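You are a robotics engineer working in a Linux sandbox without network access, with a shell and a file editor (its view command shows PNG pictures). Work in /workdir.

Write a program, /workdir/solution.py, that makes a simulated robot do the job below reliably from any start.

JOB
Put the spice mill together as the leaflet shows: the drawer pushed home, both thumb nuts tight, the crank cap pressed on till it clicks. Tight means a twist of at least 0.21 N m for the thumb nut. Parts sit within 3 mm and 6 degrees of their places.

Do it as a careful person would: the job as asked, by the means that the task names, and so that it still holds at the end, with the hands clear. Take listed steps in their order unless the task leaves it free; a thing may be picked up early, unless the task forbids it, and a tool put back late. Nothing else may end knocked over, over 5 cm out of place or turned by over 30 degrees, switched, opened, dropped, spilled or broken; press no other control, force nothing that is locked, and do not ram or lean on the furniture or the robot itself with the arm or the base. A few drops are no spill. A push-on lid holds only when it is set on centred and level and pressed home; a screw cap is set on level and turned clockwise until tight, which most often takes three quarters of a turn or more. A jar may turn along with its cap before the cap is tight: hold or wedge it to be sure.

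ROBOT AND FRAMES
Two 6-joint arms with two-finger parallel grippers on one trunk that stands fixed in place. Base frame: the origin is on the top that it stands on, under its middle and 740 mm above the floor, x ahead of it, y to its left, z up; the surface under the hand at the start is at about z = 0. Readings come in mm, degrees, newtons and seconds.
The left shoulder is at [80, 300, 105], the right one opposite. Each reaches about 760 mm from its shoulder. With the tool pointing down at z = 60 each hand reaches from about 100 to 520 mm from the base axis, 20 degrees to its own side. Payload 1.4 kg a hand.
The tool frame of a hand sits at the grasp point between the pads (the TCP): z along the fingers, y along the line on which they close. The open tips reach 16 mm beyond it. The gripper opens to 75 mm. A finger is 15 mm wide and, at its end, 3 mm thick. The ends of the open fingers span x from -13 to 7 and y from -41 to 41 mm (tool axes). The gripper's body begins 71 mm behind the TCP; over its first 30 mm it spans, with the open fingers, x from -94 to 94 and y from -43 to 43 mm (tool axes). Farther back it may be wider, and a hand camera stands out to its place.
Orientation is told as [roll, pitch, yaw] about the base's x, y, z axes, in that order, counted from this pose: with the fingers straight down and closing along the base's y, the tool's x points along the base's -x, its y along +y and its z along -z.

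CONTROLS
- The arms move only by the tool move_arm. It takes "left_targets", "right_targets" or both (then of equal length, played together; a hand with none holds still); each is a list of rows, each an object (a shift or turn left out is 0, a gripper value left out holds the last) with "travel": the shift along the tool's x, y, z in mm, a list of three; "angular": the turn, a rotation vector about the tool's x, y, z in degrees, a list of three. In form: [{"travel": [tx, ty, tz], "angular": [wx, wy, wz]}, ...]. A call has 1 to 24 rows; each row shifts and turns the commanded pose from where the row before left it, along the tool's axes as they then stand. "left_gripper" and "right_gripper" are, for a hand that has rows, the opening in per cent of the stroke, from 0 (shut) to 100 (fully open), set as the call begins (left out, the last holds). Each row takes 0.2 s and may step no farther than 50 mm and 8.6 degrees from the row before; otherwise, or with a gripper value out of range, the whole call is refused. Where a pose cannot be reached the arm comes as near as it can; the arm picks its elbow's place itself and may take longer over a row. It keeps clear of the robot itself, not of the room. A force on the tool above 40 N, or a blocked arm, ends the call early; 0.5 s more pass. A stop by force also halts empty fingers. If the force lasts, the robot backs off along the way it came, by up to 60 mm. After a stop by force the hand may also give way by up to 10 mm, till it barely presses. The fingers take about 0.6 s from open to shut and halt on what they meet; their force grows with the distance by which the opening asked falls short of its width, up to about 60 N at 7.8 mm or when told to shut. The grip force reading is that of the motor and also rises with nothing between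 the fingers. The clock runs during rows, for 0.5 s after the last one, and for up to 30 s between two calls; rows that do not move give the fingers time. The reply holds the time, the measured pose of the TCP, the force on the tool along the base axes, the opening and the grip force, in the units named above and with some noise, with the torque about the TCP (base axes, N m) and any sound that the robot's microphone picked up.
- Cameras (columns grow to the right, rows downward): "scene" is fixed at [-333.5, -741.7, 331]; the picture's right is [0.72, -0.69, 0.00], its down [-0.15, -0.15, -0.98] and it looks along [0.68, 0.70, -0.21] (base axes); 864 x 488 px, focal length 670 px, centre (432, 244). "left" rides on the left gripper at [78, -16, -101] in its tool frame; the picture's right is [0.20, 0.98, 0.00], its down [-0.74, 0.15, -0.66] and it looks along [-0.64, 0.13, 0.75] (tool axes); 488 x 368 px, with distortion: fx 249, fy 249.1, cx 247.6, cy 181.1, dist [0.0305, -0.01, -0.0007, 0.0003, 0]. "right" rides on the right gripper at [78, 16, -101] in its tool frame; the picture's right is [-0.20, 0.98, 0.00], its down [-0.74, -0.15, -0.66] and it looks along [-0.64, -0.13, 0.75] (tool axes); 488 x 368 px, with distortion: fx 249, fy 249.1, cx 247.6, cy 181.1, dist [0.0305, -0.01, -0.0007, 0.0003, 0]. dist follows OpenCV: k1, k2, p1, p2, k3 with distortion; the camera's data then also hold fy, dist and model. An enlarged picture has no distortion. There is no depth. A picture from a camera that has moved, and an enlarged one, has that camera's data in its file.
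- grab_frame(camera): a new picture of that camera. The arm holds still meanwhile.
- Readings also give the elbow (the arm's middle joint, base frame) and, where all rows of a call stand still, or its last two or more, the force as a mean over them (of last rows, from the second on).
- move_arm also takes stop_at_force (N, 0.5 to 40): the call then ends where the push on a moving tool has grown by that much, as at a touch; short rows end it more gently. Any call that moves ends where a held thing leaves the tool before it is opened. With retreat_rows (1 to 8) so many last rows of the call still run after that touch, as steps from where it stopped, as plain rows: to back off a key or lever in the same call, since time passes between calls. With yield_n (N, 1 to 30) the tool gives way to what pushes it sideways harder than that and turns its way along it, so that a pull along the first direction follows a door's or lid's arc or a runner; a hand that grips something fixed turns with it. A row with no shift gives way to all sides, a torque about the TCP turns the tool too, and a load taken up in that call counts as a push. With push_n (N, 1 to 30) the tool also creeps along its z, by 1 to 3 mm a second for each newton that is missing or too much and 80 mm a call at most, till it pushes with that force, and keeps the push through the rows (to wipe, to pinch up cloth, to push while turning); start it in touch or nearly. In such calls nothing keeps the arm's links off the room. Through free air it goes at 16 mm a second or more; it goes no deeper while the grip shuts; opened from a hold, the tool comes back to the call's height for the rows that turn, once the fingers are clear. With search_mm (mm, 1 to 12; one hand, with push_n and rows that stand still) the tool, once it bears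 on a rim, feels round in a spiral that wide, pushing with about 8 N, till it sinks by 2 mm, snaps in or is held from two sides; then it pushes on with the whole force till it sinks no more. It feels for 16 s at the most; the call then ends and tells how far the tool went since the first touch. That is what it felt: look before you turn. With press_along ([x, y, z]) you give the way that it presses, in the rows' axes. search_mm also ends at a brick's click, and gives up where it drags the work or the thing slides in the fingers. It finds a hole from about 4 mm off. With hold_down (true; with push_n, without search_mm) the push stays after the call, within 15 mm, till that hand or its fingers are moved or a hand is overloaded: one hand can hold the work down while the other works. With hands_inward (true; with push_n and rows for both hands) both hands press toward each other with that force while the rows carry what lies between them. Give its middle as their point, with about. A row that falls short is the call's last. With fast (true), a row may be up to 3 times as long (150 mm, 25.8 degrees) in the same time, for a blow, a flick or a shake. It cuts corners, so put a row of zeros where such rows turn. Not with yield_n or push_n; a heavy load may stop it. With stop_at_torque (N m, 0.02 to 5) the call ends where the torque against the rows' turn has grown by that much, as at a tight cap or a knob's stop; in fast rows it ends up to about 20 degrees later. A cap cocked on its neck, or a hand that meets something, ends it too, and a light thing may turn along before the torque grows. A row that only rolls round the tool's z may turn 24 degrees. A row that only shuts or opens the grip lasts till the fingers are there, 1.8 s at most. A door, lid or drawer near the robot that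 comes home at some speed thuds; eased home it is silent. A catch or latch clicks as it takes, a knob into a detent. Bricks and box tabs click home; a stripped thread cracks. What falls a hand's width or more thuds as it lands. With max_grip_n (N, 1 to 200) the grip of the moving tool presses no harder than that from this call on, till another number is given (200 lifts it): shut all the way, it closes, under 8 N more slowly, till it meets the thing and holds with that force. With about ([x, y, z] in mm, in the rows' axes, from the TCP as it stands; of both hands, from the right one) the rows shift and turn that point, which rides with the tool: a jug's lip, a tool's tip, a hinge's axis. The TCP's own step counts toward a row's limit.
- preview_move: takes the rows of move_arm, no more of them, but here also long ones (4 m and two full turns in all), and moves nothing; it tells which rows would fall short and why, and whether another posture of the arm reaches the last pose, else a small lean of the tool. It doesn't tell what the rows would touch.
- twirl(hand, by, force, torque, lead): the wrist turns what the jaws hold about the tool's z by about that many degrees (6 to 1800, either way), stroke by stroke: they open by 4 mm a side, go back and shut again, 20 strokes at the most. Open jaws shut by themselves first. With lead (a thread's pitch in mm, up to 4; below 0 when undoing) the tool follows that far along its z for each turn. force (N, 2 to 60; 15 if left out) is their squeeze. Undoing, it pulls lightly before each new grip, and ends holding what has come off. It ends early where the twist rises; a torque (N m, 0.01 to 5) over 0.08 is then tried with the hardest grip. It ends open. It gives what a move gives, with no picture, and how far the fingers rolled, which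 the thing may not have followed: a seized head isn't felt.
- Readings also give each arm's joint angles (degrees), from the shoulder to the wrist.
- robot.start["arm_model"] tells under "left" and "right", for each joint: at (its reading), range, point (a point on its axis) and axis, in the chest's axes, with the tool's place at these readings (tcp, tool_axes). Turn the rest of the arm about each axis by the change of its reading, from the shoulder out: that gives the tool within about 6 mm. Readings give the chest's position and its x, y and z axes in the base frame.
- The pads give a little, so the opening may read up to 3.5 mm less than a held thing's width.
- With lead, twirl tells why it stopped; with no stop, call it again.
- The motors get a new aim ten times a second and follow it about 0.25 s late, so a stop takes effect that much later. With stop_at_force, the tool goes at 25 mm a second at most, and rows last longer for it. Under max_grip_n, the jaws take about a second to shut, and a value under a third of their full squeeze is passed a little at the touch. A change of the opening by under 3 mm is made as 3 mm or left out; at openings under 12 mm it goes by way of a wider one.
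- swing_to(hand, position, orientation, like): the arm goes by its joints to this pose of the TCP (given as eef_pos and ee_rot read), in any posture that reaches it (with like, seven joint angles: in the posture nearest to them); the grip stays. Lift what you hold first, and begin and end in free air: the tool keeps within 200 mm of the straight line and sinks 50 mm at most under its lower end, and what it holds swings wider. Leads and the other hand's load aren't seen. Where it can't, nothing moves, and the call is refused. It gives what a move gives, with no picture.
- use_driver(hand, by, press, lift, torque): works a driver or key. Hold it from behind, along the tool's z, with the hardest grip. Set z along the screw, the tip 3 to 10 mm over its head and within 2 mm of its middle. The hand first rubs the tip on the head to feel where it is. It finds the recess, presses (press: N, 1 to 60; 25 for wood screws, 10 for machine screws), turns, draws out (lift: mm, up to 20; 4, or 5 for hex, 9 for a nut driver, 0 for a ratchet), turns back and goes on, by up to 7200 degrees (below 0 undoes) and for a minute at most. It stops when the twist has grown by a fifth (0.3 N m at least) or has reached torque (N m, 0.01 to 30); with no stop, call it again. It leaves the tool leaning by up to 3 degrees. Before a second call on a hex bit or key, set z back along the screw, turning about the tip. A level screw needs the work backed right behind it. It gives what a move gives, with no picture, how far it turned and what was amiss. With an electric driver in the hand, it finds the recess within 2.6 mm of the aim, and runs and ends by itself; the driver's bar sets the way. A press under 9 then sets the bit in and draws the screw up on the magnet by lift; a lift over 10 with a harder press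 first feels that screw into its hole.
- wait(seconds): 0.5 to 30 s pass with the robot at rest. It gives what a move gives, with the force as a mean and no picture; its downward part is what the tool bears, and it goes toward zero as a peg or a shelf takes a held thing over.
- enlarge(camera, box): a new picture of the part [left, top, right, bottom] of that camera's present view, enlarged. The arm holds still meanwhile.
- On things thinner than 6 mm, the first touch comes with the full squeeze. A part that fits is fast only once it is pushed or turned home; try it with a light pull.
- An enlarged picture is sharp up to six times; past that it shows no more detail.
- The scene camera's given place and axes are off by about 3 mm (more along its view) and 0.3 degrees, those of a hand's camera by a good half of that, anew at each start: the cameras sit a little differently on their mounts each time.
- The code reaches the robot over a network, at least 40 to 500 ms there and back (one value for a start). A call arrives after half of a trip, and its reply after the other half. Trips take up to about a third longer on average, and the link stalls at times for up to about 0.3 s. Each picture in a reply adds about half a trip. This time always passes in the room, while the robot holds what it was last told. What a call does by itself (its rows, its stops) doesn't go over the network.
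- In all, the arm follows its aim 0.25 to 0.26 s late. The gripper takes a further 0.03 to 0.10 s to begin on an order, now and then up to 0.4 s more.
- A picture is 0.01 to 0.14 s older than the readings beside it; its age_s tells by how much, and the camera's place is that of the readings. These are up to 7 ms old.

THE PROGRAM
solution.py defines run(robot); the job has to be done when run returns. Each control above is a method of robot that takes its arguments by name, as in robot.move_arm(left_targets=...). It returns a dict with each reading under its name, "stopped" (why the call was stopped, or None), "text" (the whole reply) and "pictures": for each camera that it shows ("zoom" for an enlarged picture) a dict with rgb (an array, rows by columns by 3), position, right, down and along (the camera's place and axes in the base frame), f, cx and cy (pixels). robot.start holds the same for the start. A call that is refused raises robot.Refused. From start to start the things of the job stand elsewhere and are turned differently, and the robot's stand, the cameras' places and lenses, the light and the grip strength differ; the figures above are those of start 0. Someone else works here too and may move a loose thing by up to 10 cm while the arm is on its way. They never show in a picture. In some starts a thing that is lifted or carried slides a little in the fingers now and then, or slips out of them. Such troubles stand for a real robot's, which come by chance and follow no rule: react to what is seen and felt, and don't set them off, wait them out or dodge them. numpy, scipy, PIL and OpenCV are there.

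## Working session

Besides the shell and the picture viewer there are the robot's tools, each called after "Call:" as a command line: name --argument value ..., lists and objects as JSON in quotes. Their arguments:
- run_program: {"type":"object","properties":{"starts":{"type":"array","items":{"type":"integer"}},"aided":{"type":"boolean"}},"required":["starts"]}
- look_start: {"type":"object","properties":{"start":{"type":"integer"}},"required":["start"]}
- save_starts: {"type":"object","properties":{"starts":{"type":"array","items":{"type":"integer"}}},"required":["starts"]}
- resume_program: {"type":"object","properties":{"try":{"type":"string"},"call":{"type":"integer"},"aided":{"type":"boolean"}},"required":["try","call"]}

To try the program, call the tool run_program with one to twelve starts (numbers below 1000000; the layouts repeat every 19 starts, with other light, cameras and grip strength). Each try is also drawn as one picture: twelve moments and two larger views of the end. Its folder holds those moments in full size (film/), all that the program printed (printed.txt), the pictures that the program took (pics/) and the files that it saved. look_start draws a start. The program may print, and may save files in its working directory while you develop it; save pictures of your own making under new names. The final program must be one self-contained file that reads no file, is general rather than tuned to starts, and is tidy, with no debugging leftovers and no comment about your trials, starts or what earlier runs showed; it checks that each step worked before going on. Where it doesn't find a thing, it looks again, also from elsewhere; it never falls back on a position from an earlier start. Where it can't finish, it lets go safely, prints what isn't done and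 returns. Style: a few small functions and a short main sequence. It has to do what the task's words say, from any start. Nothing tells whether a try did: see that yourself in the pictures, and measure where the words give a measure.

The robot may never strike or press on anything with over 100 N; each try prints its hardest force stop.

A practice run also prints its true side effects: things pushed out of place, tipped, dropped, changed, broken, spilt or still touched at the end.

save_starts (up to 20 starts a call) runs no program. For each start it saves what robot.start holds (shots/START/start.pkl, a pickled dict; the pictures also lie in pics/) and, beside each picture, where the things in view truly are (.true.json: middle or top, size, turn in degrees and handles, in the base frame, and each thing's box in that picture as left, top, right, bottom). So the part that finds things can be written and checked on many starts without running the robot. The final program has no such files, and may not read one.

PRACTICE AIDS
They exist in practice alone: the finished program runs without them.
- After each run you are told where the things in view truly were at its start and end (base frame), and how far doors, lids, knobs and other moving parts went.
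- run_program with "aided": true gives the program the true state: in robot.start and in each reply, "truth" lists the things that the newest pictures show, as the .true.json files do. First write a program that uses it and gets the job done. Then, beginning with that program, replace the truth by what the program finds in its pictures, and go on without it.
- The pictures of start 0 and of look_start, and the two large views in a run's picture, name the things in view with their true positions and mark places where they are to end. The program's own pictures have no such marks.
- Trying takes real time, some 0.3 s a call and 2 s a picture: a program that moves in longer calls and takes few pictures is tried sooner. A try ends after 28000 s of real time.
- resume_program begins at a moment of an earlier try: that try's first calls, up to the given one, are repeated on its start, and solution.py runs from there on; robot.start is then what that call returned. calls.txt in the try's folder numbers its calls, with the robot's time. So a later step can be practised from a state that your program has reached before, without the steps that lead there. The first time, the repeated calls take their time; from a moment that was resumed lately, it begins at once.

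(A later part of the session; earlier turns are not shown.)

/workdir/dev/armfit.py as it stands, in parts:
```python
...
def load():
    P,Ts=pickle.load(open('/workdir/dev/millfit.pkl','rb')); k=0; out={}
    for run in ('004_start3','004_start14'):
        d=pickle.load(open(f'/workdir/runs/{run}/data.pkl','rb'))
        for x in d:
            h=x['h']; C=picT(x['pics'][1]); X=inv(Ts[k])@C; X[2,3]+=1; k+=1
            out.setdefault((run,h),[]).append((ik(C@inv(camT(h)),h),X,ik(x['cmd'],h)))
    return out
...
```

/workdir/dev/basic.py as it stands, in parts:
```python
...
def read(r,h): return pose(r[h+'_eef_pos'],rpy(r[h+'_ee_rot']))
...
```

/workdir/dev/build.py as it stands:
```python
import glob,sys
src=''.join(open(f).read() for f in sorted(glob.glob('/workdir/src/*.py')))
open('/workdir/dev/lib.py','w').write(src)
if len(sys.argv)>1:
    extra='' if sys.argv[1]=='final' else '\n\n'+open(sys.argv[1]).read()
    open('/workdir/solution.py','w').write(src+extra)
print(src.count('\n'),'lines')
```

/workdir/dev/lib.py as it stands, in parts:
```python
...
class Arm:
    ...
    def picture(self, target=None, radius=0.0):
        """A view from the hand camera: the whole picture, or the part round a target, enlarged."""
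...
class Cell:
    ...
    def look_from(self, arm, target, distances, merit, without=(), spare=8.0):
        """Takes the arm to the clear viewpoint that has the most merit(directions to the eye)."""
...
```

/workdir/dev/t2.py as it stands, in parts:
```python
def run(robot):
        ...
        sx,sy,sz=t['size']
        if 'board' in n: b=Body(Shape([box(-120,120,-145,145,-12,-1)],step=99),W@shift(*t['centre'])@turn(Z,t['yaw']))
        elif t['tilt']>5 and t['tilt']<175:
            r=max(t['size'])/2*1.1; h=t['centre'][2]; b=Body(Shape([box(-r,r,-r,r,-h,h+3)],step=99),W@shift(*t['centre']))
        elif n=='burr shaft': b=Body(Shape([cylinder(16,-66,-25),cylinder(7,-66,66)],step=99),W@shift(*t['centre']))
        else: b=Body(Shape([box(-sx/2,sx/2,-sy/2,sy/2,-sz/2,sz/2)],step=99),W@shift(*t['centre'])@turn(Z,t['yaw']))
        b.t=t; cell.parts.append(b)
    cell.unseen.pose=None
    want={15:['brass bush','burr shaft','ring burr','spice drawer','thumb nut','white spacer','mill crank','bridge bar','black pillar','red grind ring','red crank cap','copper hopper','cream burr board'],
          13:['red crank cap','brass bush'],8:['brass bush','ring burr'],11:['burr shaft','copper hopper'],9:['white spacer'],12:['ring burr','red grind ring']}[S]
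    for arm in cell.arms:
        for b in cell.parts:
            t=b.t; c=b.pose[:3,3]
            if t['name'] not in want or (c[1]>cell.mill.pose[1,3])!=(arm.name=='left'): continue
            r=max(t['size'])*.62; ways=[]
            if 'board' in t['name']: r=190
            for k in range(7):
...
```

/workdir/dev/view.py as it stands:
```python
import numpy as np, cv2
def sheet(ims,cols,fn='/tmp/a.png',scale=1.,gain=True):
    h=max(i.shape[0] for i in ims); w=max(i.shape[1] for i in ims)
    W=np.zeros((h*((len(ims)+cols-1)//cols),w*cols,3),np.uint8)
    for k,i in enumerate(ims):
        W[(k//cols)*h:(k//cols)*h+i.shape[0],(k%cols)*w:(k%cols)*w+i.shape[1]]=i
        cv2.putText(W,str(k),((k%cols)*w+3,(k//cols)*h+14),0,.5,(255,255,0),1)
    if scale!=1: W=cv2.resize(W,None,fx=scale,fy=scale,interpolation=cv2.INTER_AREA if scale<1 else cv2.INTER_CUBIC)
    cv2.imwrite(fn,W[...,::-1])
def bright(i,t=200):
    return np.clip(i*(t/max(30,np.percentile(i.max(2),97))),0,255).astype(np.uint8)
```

Call:
run_program --starts '[15,11,9,12]' --aided true

```text
start 15: the program crashed; ended at 65 s after 43 calls; force stops 0; side effects: none; picture: runs/011_start15/film.png
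truly, at the start (base frame, mm): spice drawer middle [349.0, 449.0, 35.0], turned -117.0 degrees; brass bush middle [246.0, 278.0, 11.0], turned -178.0 degrees; burr shaft middle [507.0, 353.0, 78.0], turned -162.0 degrees; ring burr middle [510.0, 442.0, 31.0], turned 10.0 degrees; copper hopper middle [418.0, 272.0, 32.0], turned -20.0 degrees; black pillar middle [473.0, -210.0, 48.0], turned -90.0 degrees; black pillar middle [473.0, -270.0, 48.0], turned -90.0 degrees; bridge bar middle [273.0, -160.0, 24.0], turned -90.0 degrees; white spacer middle [330.0, -304.0, 19.0], turned 75.0 degrees; red grind ring middle [194.0, -119.0, 5.0], turned 145.0 degrees; mill crank middle [408.0, -150.0, 41.0], turned -90.0 degrees; thumb nut middle [318.0, -189.0, 19.0], turned 64.0 degrees; red crank cap middle [443.0, -213.0, 21.0], turned -91.0 degrees; cream parts board middle [373.0, -190.0, 13.0], turned -90.0 degrees; cream burr board middle [381.0, 409.0, 14.0], turned -92.0 degrees; mill body middle [371.0, 110.0, 87.0], turned -90.0 degrees
truly, at the end (base frame, mm): spice drawer middle [349.0, 449.0, 35.0], turned -117.0 degrees; brass bush middle [246.0, 278.0, 11.0], turned -178.0 degrees; burr shaft middle [507.0, 353.0, 78.0], turned -162.0 degrees; ring burr middle [510.0, 442.0, 31.0], turned 10.0 degrees; copper hopper middle [418.0, 272.0, 32.0], turned -20.0 degrees; black pillar middle [473.0, -210.0, 48.0], turned -90.0 degrees; black pillar middle [473.0, -270.0, 48.0], turned -90.0 degrees; bridge bar middle [273.0, -160.0, 24.0], turned -90.0 degrees; white spacer middle [330.0, -304.0, 19.0], turned 75.0 degrees; red grind ring middle [194.0, -119.0, 5.0], turned 145.0 degrees; mill crank middle [408.0, -150.0, 41.0], turned -90.0 degrees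; thumb nut middle [318.0, -189.0, 19.0], turned 64.0 degrees; thumb nut middle [379.0, -33.0, 7.0], turned -45.0 degrees; red crank cap middle [443.0, -213.0, 21.0], turned -91.0 degrees; cream burr board middle [381.0, 409.0, 14.0], turned -92.0 degrees; cream parts board middle [373.0, -190.0, 13.0], turned -90.0 degrees
[396.65  91.6    0.     0.     0.    -2.83] [array([ 0.  ,  2.28,  0.49,  0.21, -0.46, -0.01]), array([-0.  , -2.28, -3.18, -0.19, -0.85, -0.01])]
Traceback (most recent call last):
  File "solution.py", line 792, in run
    cell.look_from(arm,tgt,(200,380),lambda w:w[:,2]); arm.picture()
    ~~~~~~~~~~~~~~^^^^^^^^^^^^^^^^^^^^^^^^^^^^^^^^^^^
  File "solution.py", line 668, in look_from
    raise Trouble(f"the {arm.name} arm finds no place to look from")
<run_path>.Trouble: the left arm finds no place to look from

start 11: the program ran to its end; ended at 162 s after 84 calls; force stops 0; side effects: none; picture: runs/011_start11/film.png
truly, at the start (base frame, mm): spice drawer middle [327.0, 431.0, 35.0], turned 142.0 degrees; brass bush middle [197.0, 317.0, 9.0], turned -126.0 degrees; burr shaft middle [507.0, 201.0, 16.0], turned -156.0 degrees; ring burr middle [491.0, 432.0, 31.0], turned 73.0 degrees; copper hopper middle [373.0, 300.0, 36.0], turned -90.0 degrees; black pillar middle [473.0, -260.0, 48.0], turned -90.0 degrees; black pillar middle [473.0, -320.0, 48.0], turned -90.0 degrees; bridge bar middle [273.0, -210.0, 24.0], turned -90.0 degrees; white spacer middle [505.0, -243.0, 19.0], turned 64.0 degrees; red grind ring middle [175.0, -237.0, 5.0], turned 143.0 degrees; mill crank middle [408.0, -200.0, 41.0], turned -90.0 degrees; thumb nut middle [307.0, -121.0, 19.0], turned 165.0 degrees; thumb nut middle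 [477.0, -88.0, 7.0], turned 110.0 degrees; red crank cap middle [508.0, -174.0, 21.0], turned 162.0 degrees; cream parts board middle [373.0, -240.0, 13.0], turned -90.0 degrees; cream burr board middle [373.0, 360.0, 14.0], turned -90.0 degrees
truly, at the end (base frame, mm): spice drawer middle [327.0, 431.0, 35.0], turned 142.0 degrees; brass bush middle [197.0, 317.0, 9.0], turned -126.0 degrees; burr shaft middle [507.0, 201.0, 16.0], turned -156.0 degrees; ring burr middle [491.0, 432.0, 31.0], turned 73.0 degrees; copper hopper middle [373.0, 300.0, 36.0], turned -90.0 degrees; black pillar middle [473.0, -260.0, 48.0], turned -90.0 degrees; black pillar middle [473.0, -320.0, 48.0], turned -90.0 degrees; bridge bar middle [273.0, -210.0, 24.0], turned -90.0 degrees; white spacer middle [505.0, -243.0, 19.0], turned 64.0 degrees; red grind ring middle [175.0, -237.0, 5.0], turned 143.0 degrees; mill crank middle [408.0, -200.0, 41.0], turned -90.0 degrees; thumb nut middle [307.0, -121.0, 19.0], turned 165.0 degrees; thumb nut middle [477.0, -88.0, 7.0], turned 110.0 degrees; red crank cap middle [508.0, -174.0, 21.0], turned 162.0 degrees; cream burr board middle [373.0, 360.0, 14.0], turned -90.0 degrees; cream parts board middle [373.0, -240.0, 13.0], turned -90.0 degrees
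[387.9   65.51   0.     0.     0.     0.8 ] [array([ 0.  , -2.31, -3.13, -0.22, -1.02,  0.  ]), array([-0.  ,  2.31, -2.54, -0.18, -0.73,  0.  ])]

start 9: the program ran to its end; ended at 108 s after 70 calls; force stops 0; side effects: none; picture: runs/011_start9/film.png
truly, at the start (base frame, mm): spice drawer middle [319.0, 158.0, 35.0], turned 57.0 degrees; brass bush middle [250.0, -14.0, 21.0], turned 149.0 degrees; burr shaft middle [473.0, -1.0, 78.0], turned -140.0 degrees; ring burr middle [467.0, 151.0, 31.0], turned -89.0 degrees; copper hopper middle [389.0, 3.0, 36.0], turned 82.0 degrees; black pillar middle [473.0, -510.0, 48.0], turned -90.0 degrees; black pillar middle [473.0, -570.0, 48.0], turned -90.0 degrees; bridge bar middle [273.0, -460.0, 24.0], turned -90.0 degrees; white spacer middle [512.0, -648.0, 7.0], turned -104.0 degrees; red grind ring middle [207.0, -639.0, 5.0], turned -2.0 degrees; mill crank middle [408.0, -450.0, 41.0], turned -90.0 degrees; thumb nut middle [462.0, -359.0, 10.0], turned -102.0 degrees; thumb nut middle [353.0, -566.0, 19.0], turned 172.0 degrees; red crank cap middle [506.0, -545.0, 21.0], turned -72.0 degrees; cream burr board middle [377.0, 105.0, 14.0], turned -89.0 degrees; cream parts board middle [373.0, -490.0, 13.0], turned -90.0 degrees
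truly, at the end (base frame, mm): spice drawer middle [319.0, 158.0, 35.0], turned 57.0 degrees; burr shaft middle [473.0, -1.0, 78.0], turned -140.0 degrees; ring burr middle [467.0, 151.0, 31.0], turned -89.0 degrees; copper hopper middle [389.0, 3.0, 36.0], turned 82.0 degrees; black pillar middle [473.0, -570.0, 48.0], turned -90.0 degrees; bridge bar middle [273.0, -460.0, 24.0], turned -90.0 degrees; white spacer middle [512.0, -648.0, 7.0], turned -104.0 degrees; thumb nut middle [353.0, -566.0, 19.0], turned 172.0 degrees; cream parts board middle [373.0, -490.0, 13.0], turned -90.0 degrees; mill body middle [371.0, -190.0, 87.0], turned -90.0 degrees; cream burr board middle [377.0, 105.0, 14.0], turned -89.0 degrees
[ 388.95 -186.58    0.      0.      0.      0.01] [array([-0.  ,  1.75,  0.45,  0.05, -0.85,  0.  ]), array([ 0.  , -1.75, -2.35, -0.24, -1.01, -0.  ])]

start 12: the program ran to its end; ended at 136 s after 82 calls; force stops 0; side effects: none; picture: runs/011_start12/film.png
truly, at the start (base frame, mm): spice drawer middle [319.0, 426.0, 35.0], turned 172.0 degrees; brass bush middle [218.0, 328.0, 9.0], turned -143.0 degrees; burr shaft middle [402.0, 254.0, 78.0], turned 39.0 degrees; ring burr middle [495.0, 491.0, 28.0], turned 18.0 degrees; copper hopper middle [418.0, 361.0, 36.0], turned 126.0 degrees; black pillar middle [478.0, -240.0, 48.0], turned -87.0 degrees; black pillar middle [481.0, -300.0, 48.0], turned -87.0 degrees; bridge bar middle [275.0, -199.0, 24.0], turned -87.0 degrees; white spacer middle [471.0, -172.0, 19.0], turned -118.0 degrees; red grind ring middle [231.0, -296.0, 14.0], turned -133.0 degrees; mill crank middle [410.0, -183.0, 41.0], turned -87.0 degrees; thumb nut middle [348.0, -302.0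, 19.0], turned -2.0 degrees; thumb nut middle [318.0, -358.0, 10.0], turned -21.0 degrees; red crank cap middle [467.0, -135.0, 21.0], turned -163.0 degrees; cream parts board middle [377.0, -224.0, 13.0], turned -87.0 degrees; cream burr board middle [379.0, 361.0, 14.0], turned -92.0 degrees
truly, at the end (base frame, mm): spice drawer middle [319.0, 426.0, 35.0], turned 172.0 degrees; brass bush middle [218.0, 328.0, 9.0], turned -143.0 degrees; burr shaft middle [402.0, 254.0, 78.0], turned 39.0 degrees; ring burr middle [495.0, 491.0, 28.0], turned 18.0 degrees; copper hopper middle [418.0, 361.0, 36.0], turned 126.0 degrees; black pillar middle [478.0, -240.0, 48.0], turned -87.0 degrees; black pillar middle [481.0, -300.0, 48.0], turned -87.0 degrees; bridge bar middle [275.0, -199.0, 24.0], turned -87.0 degrees; red grind ring middle [231.0, -296.0, 14.0], turned -133.0 degrees; mill crank middle [410.0, -183.0, 41.0], turned -87.0 degrees; thumb nut middle [348.0, -302.0, 19.0], turned -2.0 degrees; thumb nut middle [318.0, -358.0, 10.0], turned -21.0 degrees; red crank cap middle [467.0, -135.0, 21.0], turned -163.0 degrees; cream burr board middle [379.0, 361.0, 14.0], turned -92.0 degrees; cream parts board middle [377.0, -224.0, 13.0], turned -87.0 degrees; mill body middle [371.0, 60.0, 87.0], turned -90.0 degrees
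[383.79  69.71   0.     0.     0.     1.57] [array([ 0.  , -1.05, -1.57,  0.22, -0.18,  0.  ]), array([-0.  ,  1.05,  0.52, -0.05, -0.7 ,  0.  ])]
```

```bash
cd /workdir; python3 - <<'E'
s=open('dev/t2.py').read()
s=s.replace("            cell.look_from(arm,tgt,(200,380),lambda w:w[:,2]); arm.picture()","            try: cell.look_from(arm,tgt,(200,380),lambda w:w[:,2]); arm.picture()\n            except Trouble: pass")
s=s.replace("want={15:['brass bush','burr shaft','ring burr','spice drawer','thumb nut','white spacer','mill crank','bridge bar','black pillar','red grind ring','red crank cap','copper hopper','cream burr board'],","want={15:['brass bush','burr shaft','ring burr','spice drawer','cream burr board'],4:['thumb nut','white spacer','mill crank','bridge bar','black pillar','red grind ring','red crank cap'],")
open('dev/t2.py','w').write(s)
E
python3 dev/build.py dev/t2.py
cat > dev/show.py <<'E'
import sys,pickle; sys.path.insert(0,'/workdir/dev')
from dbg import *
run,name=sys.argv[1],sys.argv[2]; cols=int(sys.argv[3]) if len(sys.argv)>3 else 4
d=[x for r in run.split(',') for x in pickle.load(open(f'/workdir/runs/{r}/data.pkl','rb')) if any(n in x['t']['name'] for n in name.split(','))]
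if len(sys.argv)>4: d=eval('d['+sys.argv[4]+']')
def upright(x):
    im=bright(x['pic']['rgb']); R=x['pose'][:3,:3]; a=np.degrees(np.arctan2(R[2,0],-R[2,1]))
    return cv2.warpAffine(im,cv2.getRotationMatrix2D((244,184),a,1),(488,368),flags=cv2.INTER_CUBIC)[:,30:-30]
sheet([upright(x) for x in d],cols,'/tmp/a.png',1. if cols<=4 else 4/cols)
E
```

```text
779 lines
```

Call:
run_program --starts '[15,4]' --aided true

```text
start 15: the program ran to its end; ended at 202 s after 138 calls; force stops 0; side effects: none; picture: runs/012_start15/film.png
truly, at the start (base frame, mm): spice drawer middle [349.0, 449.0, 35.0], turned -117.0 degrees; brass bush middle [246.0, 278.0, 11.0], turned -178.0 degrees; burr shaft middle [507.0, 353.0, 78.0], turned -162.0 degrees; ring burr middle [510.0, 442.0, 31.0], turned 10.0 degrees; copper hopper middle [418.0, 272.0, 32.0], turned -20.0 degrees; black pillar middle [473.0, -210.0, 48.0], turned -90.0 degrees; black pillar middle [473.0, -270.0, 48.0], turned -90.0 degrees; bridge bar middle [273.0, -160.0, 24.0], turned -90.0 degrees; white spacer middle [330.0, -304.0, 19.0], turned 75.0 degrees; red grind ring middle [194.0, -119.0, 5.0], turned 145.0 degrees; mill crank middle [408.0, -150.0, 41.0], turned -90.0 degrees; thumb nut middle [318.0, -189.0, 19.0], turned 64.0 degrees; red crank cap middle [443.0, -213.0, 21.0], turned -91.0 degrees; cream parts board middle [373.0, -190.0, 13.0], turned -90.0 degrees; cream burr board middle [381.0, 409.0, 14.0], turned -92.0 degrees; mill body middle [371.0, 110.0, 87.0], turned -90.0 degrees
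truly, at the end (base frame, mm): spice drawer middle [349.0, 449.0, 35.0], turned -117.0 degrees; brass bush middle [246.0, 278.0, 11.0], turned -178.0 degrees; burr shaft middle [507.0, 353.0, 78.0], turned -162.0 degrees; ring burr middle [510.0, 442.0, 31.0], turned 10.0 degrees; copper hopper middle [418.0, 272.0, 32.0], turned -20.0 degrees; black pillar middle [473.0, -210.0, 48.0], turned -90.0 degrees; black pillar middle [473.0, -270.0, 48.0], turned -90.0 degrees; bridge bar middle [273.0, -160.0, 24.0], turned -90.0 degrees; white spacer middle [330.0, -304.0, 19.0], turned 75.0 degrees; red grind ring middle [194.0, -119.0, 5.0], turned 145.0 degrees; mill crank middle [408.0, -150.0, 41.0], turned -90.0 degrees; thumb nut middle [318.0, -189.0, 19.0], turned 64.0 degrees; red crank cap middle [443.0, -213.0, 21.0], turned -91.0 degrees; cream burr board middle [381.0, 409.0, 14.0], turned -92.0 degrees; cream parts board middle [373.0, -190.0, 13.0], turned -90.0 degrees; mill body middle [371.0, 110.0, 87.0], turned -90.0 degrees
[396.27  91.83   0.     0.     0.    -2.89] [array([-0.  ,  1.83, -0.12,  0.15, -0.66, -0.01]), array([-0.  , -1.83, -5.48, -0.11, -1.  , -0.01])]

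start 4: the program ran to its end; ended at 290 s after 188 calls; force stops 0; side effects: none; picture: runs/012_start4/film.png
truly, at the start (base frame, mm): spice drawer middle [243.0, 359.0, 35.0], turned -159.0 degrees; brass bush middle [209.0, 224.0, 9.0], turned -64.0 degrees; burr shaft middle [499.0, 265.0, 78.0], turned -157.0 degrees; ring burr middle [480.0, 366.0, 31.0], turned -146.0 degrees; copper hopper middle [493.0, 197.0, 36.0], turned 156.0 degrees; black pillar middle [473.0, -310.0, 48.0], turned -90.0 degrees; black pillar middle [473.0, -370.0, 48.0], turned -90.0 degrees; bridge bar middle [273.0, -260.0, 24.0], turned -90.0 degrees; white spacer middle [326.0, -274.0, 19.0], turned 159.0 degrees; red grind ring middle [196.0, -417.0, 5.0], turned -156.0 degrees; mill crank middle [408.0, -250.0, 41.0], turned -90.0 degrees; thumb nut middle [495.0, -419.0, 13.0], turned -170.0 degrees; thumb nut middle [427.0, -325.0, 19.0], turned -168.0 degrees; red crank cap middle [341.0, -172.0, 21.0], turned -168.0 degrees; cream burr board middle [372.0, 311.0, 14.0], turned -92.0 degrees; cream parts board middle [373.0, -290.0, 13.0], turned -90.0 degrees
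truly, at the end (base frame, mm): spice drawer middle [243.0, 359.0, 35.0], turned -159.0 degrees; brass bush middle [209.0, 224.0, 9.0], turned -64.0 degrees; burr shaft middle [499.0, 265.0, 78.0], turned -157.0 degrees; ring burr middle [480.0, 366.0, 31.0], turned -146.0 degrees; copper hopper middle [493.0, 197.0, 36.0], turned 156.0 degrees; black pillar middle [473.0, -310.0, 48.0], turned -90.0 degrees; black pillar middle [473.0, -370.0, 48.0], turned -90.0 degrees; bridge bar middle [273.0, -260.0, 24.0], turned -90.0 degrees; white spacer middle [326.0, -274.0, 19.0], turned 159.0 degrees; red grind ring middle [196.0, -417.0, 5.0], turned -156.0 degrees; mill crank middle [408.0, -250.0, 41.0], turned -90.0 degrees; thumb nut middle [495.0, -419.0, 13.0], turned -170.0 degrees; thumb nut middle [427.0, -325.0, 19.0], turned -168.0 degrees; red crank cap middle [341.0, -172.0, 21.0], turned -168.0 degrees; cream burr board middle [372.0, 311.0, 14.0], turned -92.0 degrees; cream parts board middle [373.0, -290.0, 13.0], turned -90.0 degrees
[380.23  10.94   0.     0.     0.     0.46] [array([ 0.  ,  1.71,  0.37,  0.6 , -0.32, -0.  ]), array([-0.  , -1.71, -3.5 ,  0.05, -0.96,  0.  ])]
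red grind ring the right arm stopped: out of reach
red grind ring the right arm stopped: out of reach
```

```bash
cd /workdir; python3 dev/show.py 012_start15,010_start8,010_start13 bush 6
```

```text
(no output)
```

View /tmp/a.png

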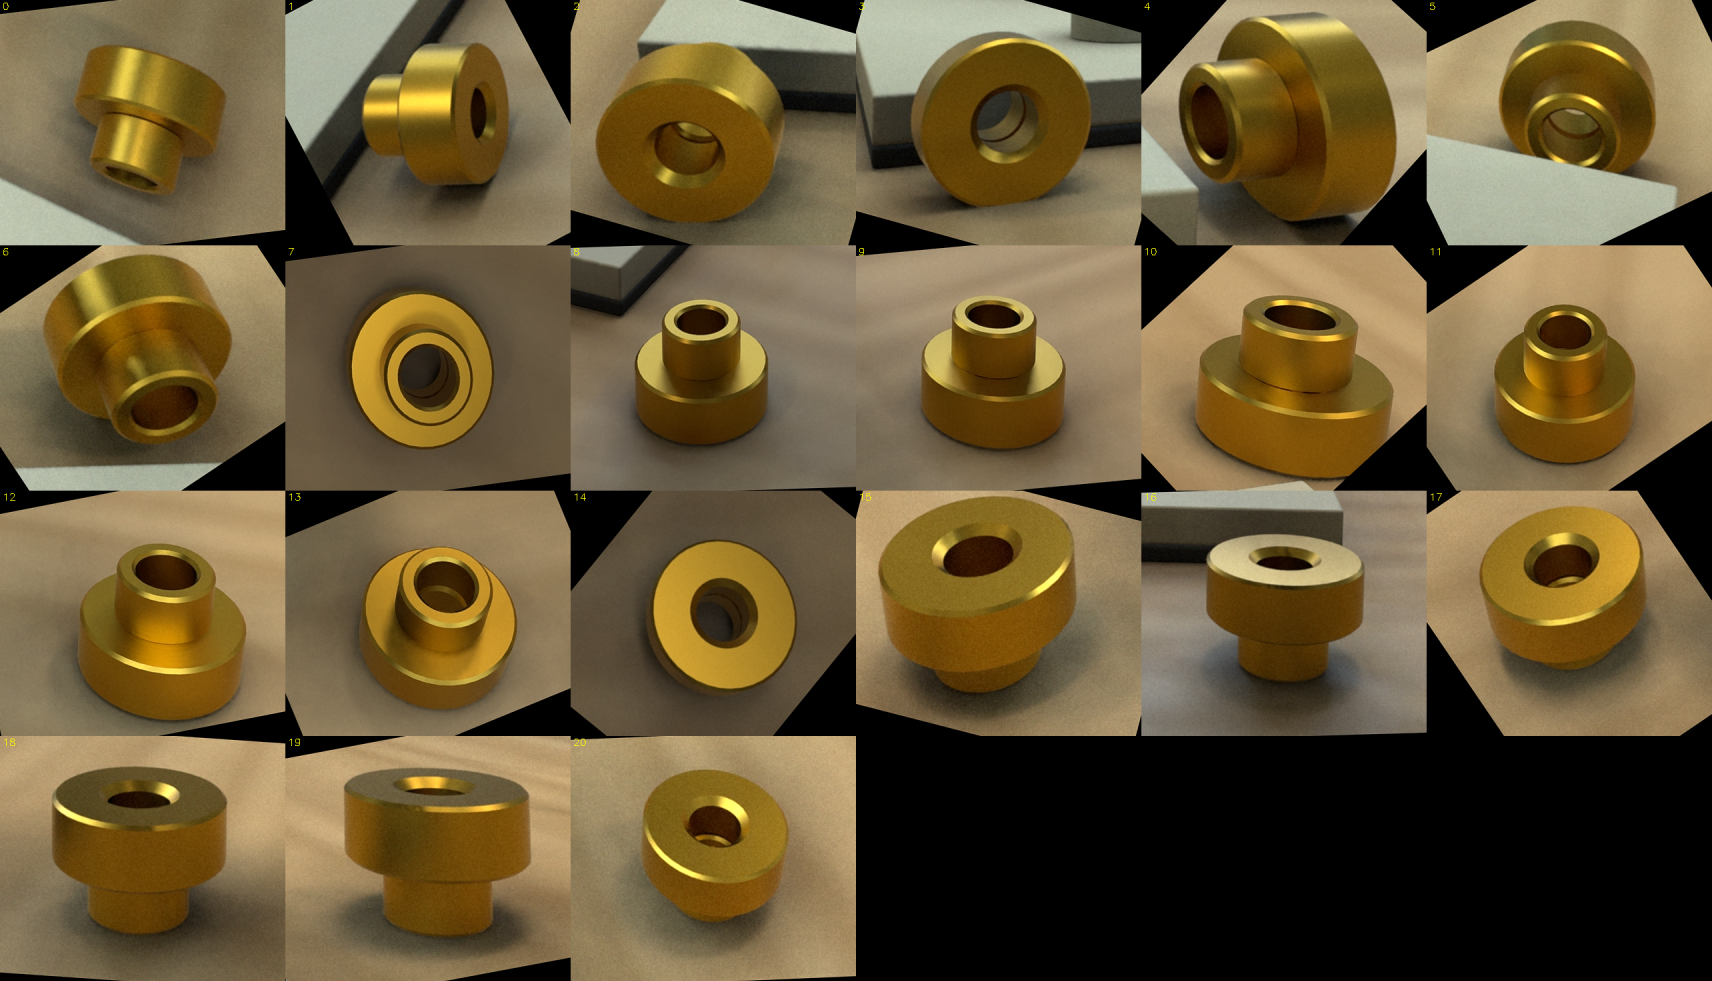

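```bash
cd /workdir; python3 dev/show.py 012_start15,011_start11 shaft 6; cp /tmp/a.png /tmp/b.png;  python3 dev/show.py 012_start15,010_start8,011_start12 'ring burr' 6; grep -n -i "out of reach" runs/012_start4/calls.txt | cut -c1-600
```

```text
(no output)
```

View /tmp/b.png

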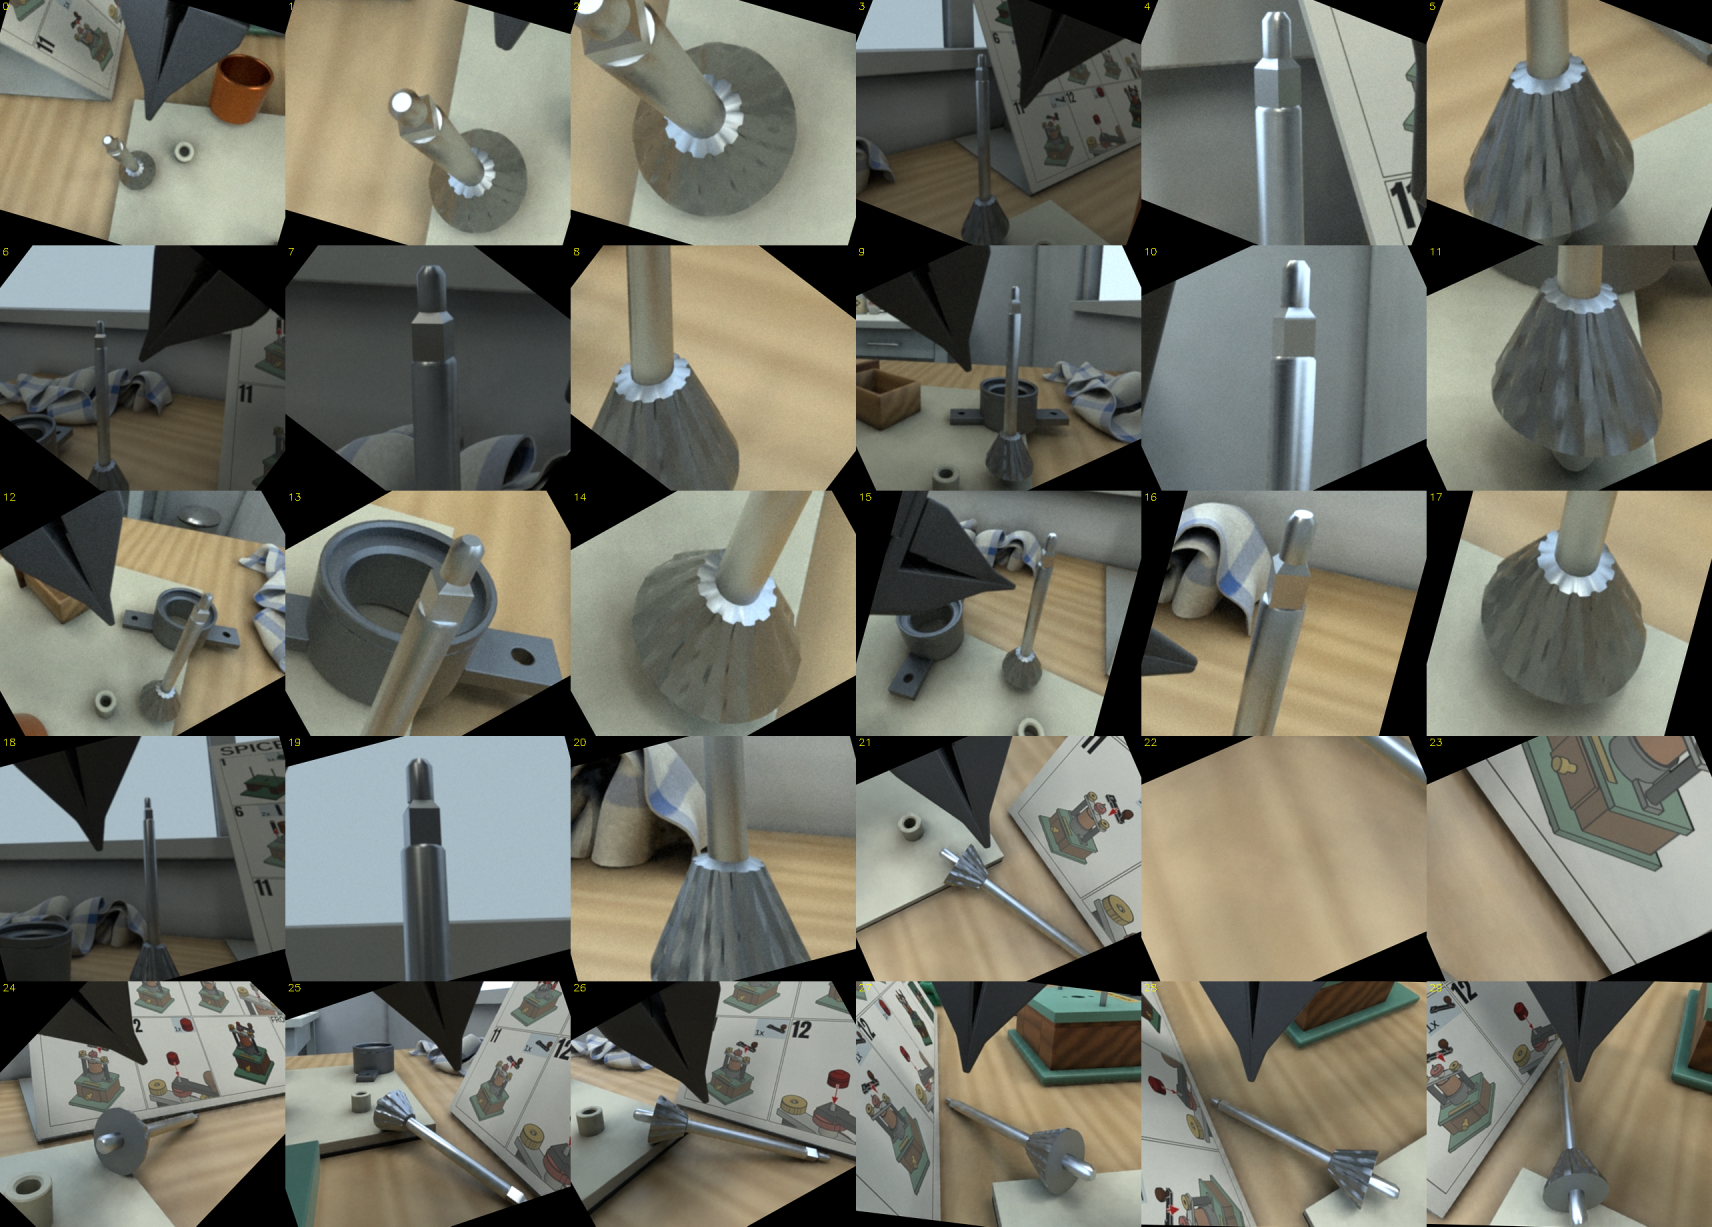

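View /tmp/a.png

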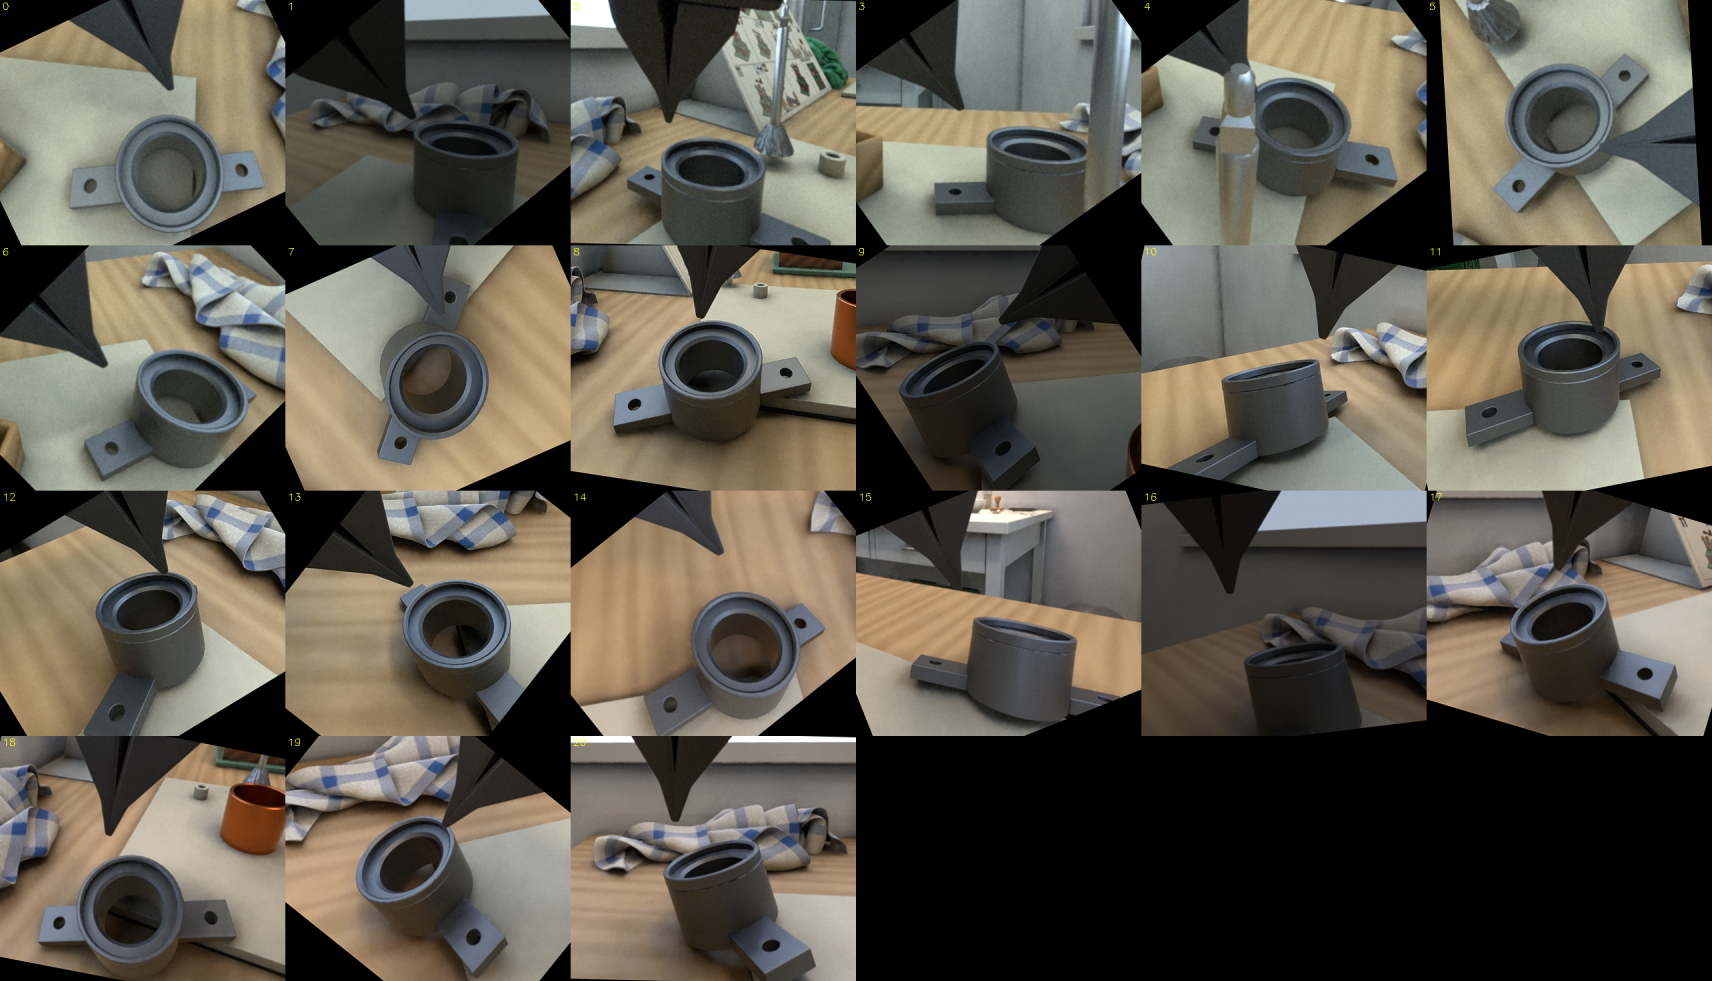

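```bash
cd /workdir; python3 dev/show.py 012_start15,011_start11 'drawer,hopper,board' 7; cp /tmp/a.png /tmp/b.png;  python3 dev/show.py 012_start4 'crank,bridge' 7 ; cp /tmp/a.png /tmp/c.png; python3 dev/show.py 012_start4,010_start13,011_start9 'nut,spacer,cap,grind' 8; grep -n -i -B1 -A1 "reach" runs/012_start4/calls.txt | cut -c1-300 | head
```

```text
(no output)
```

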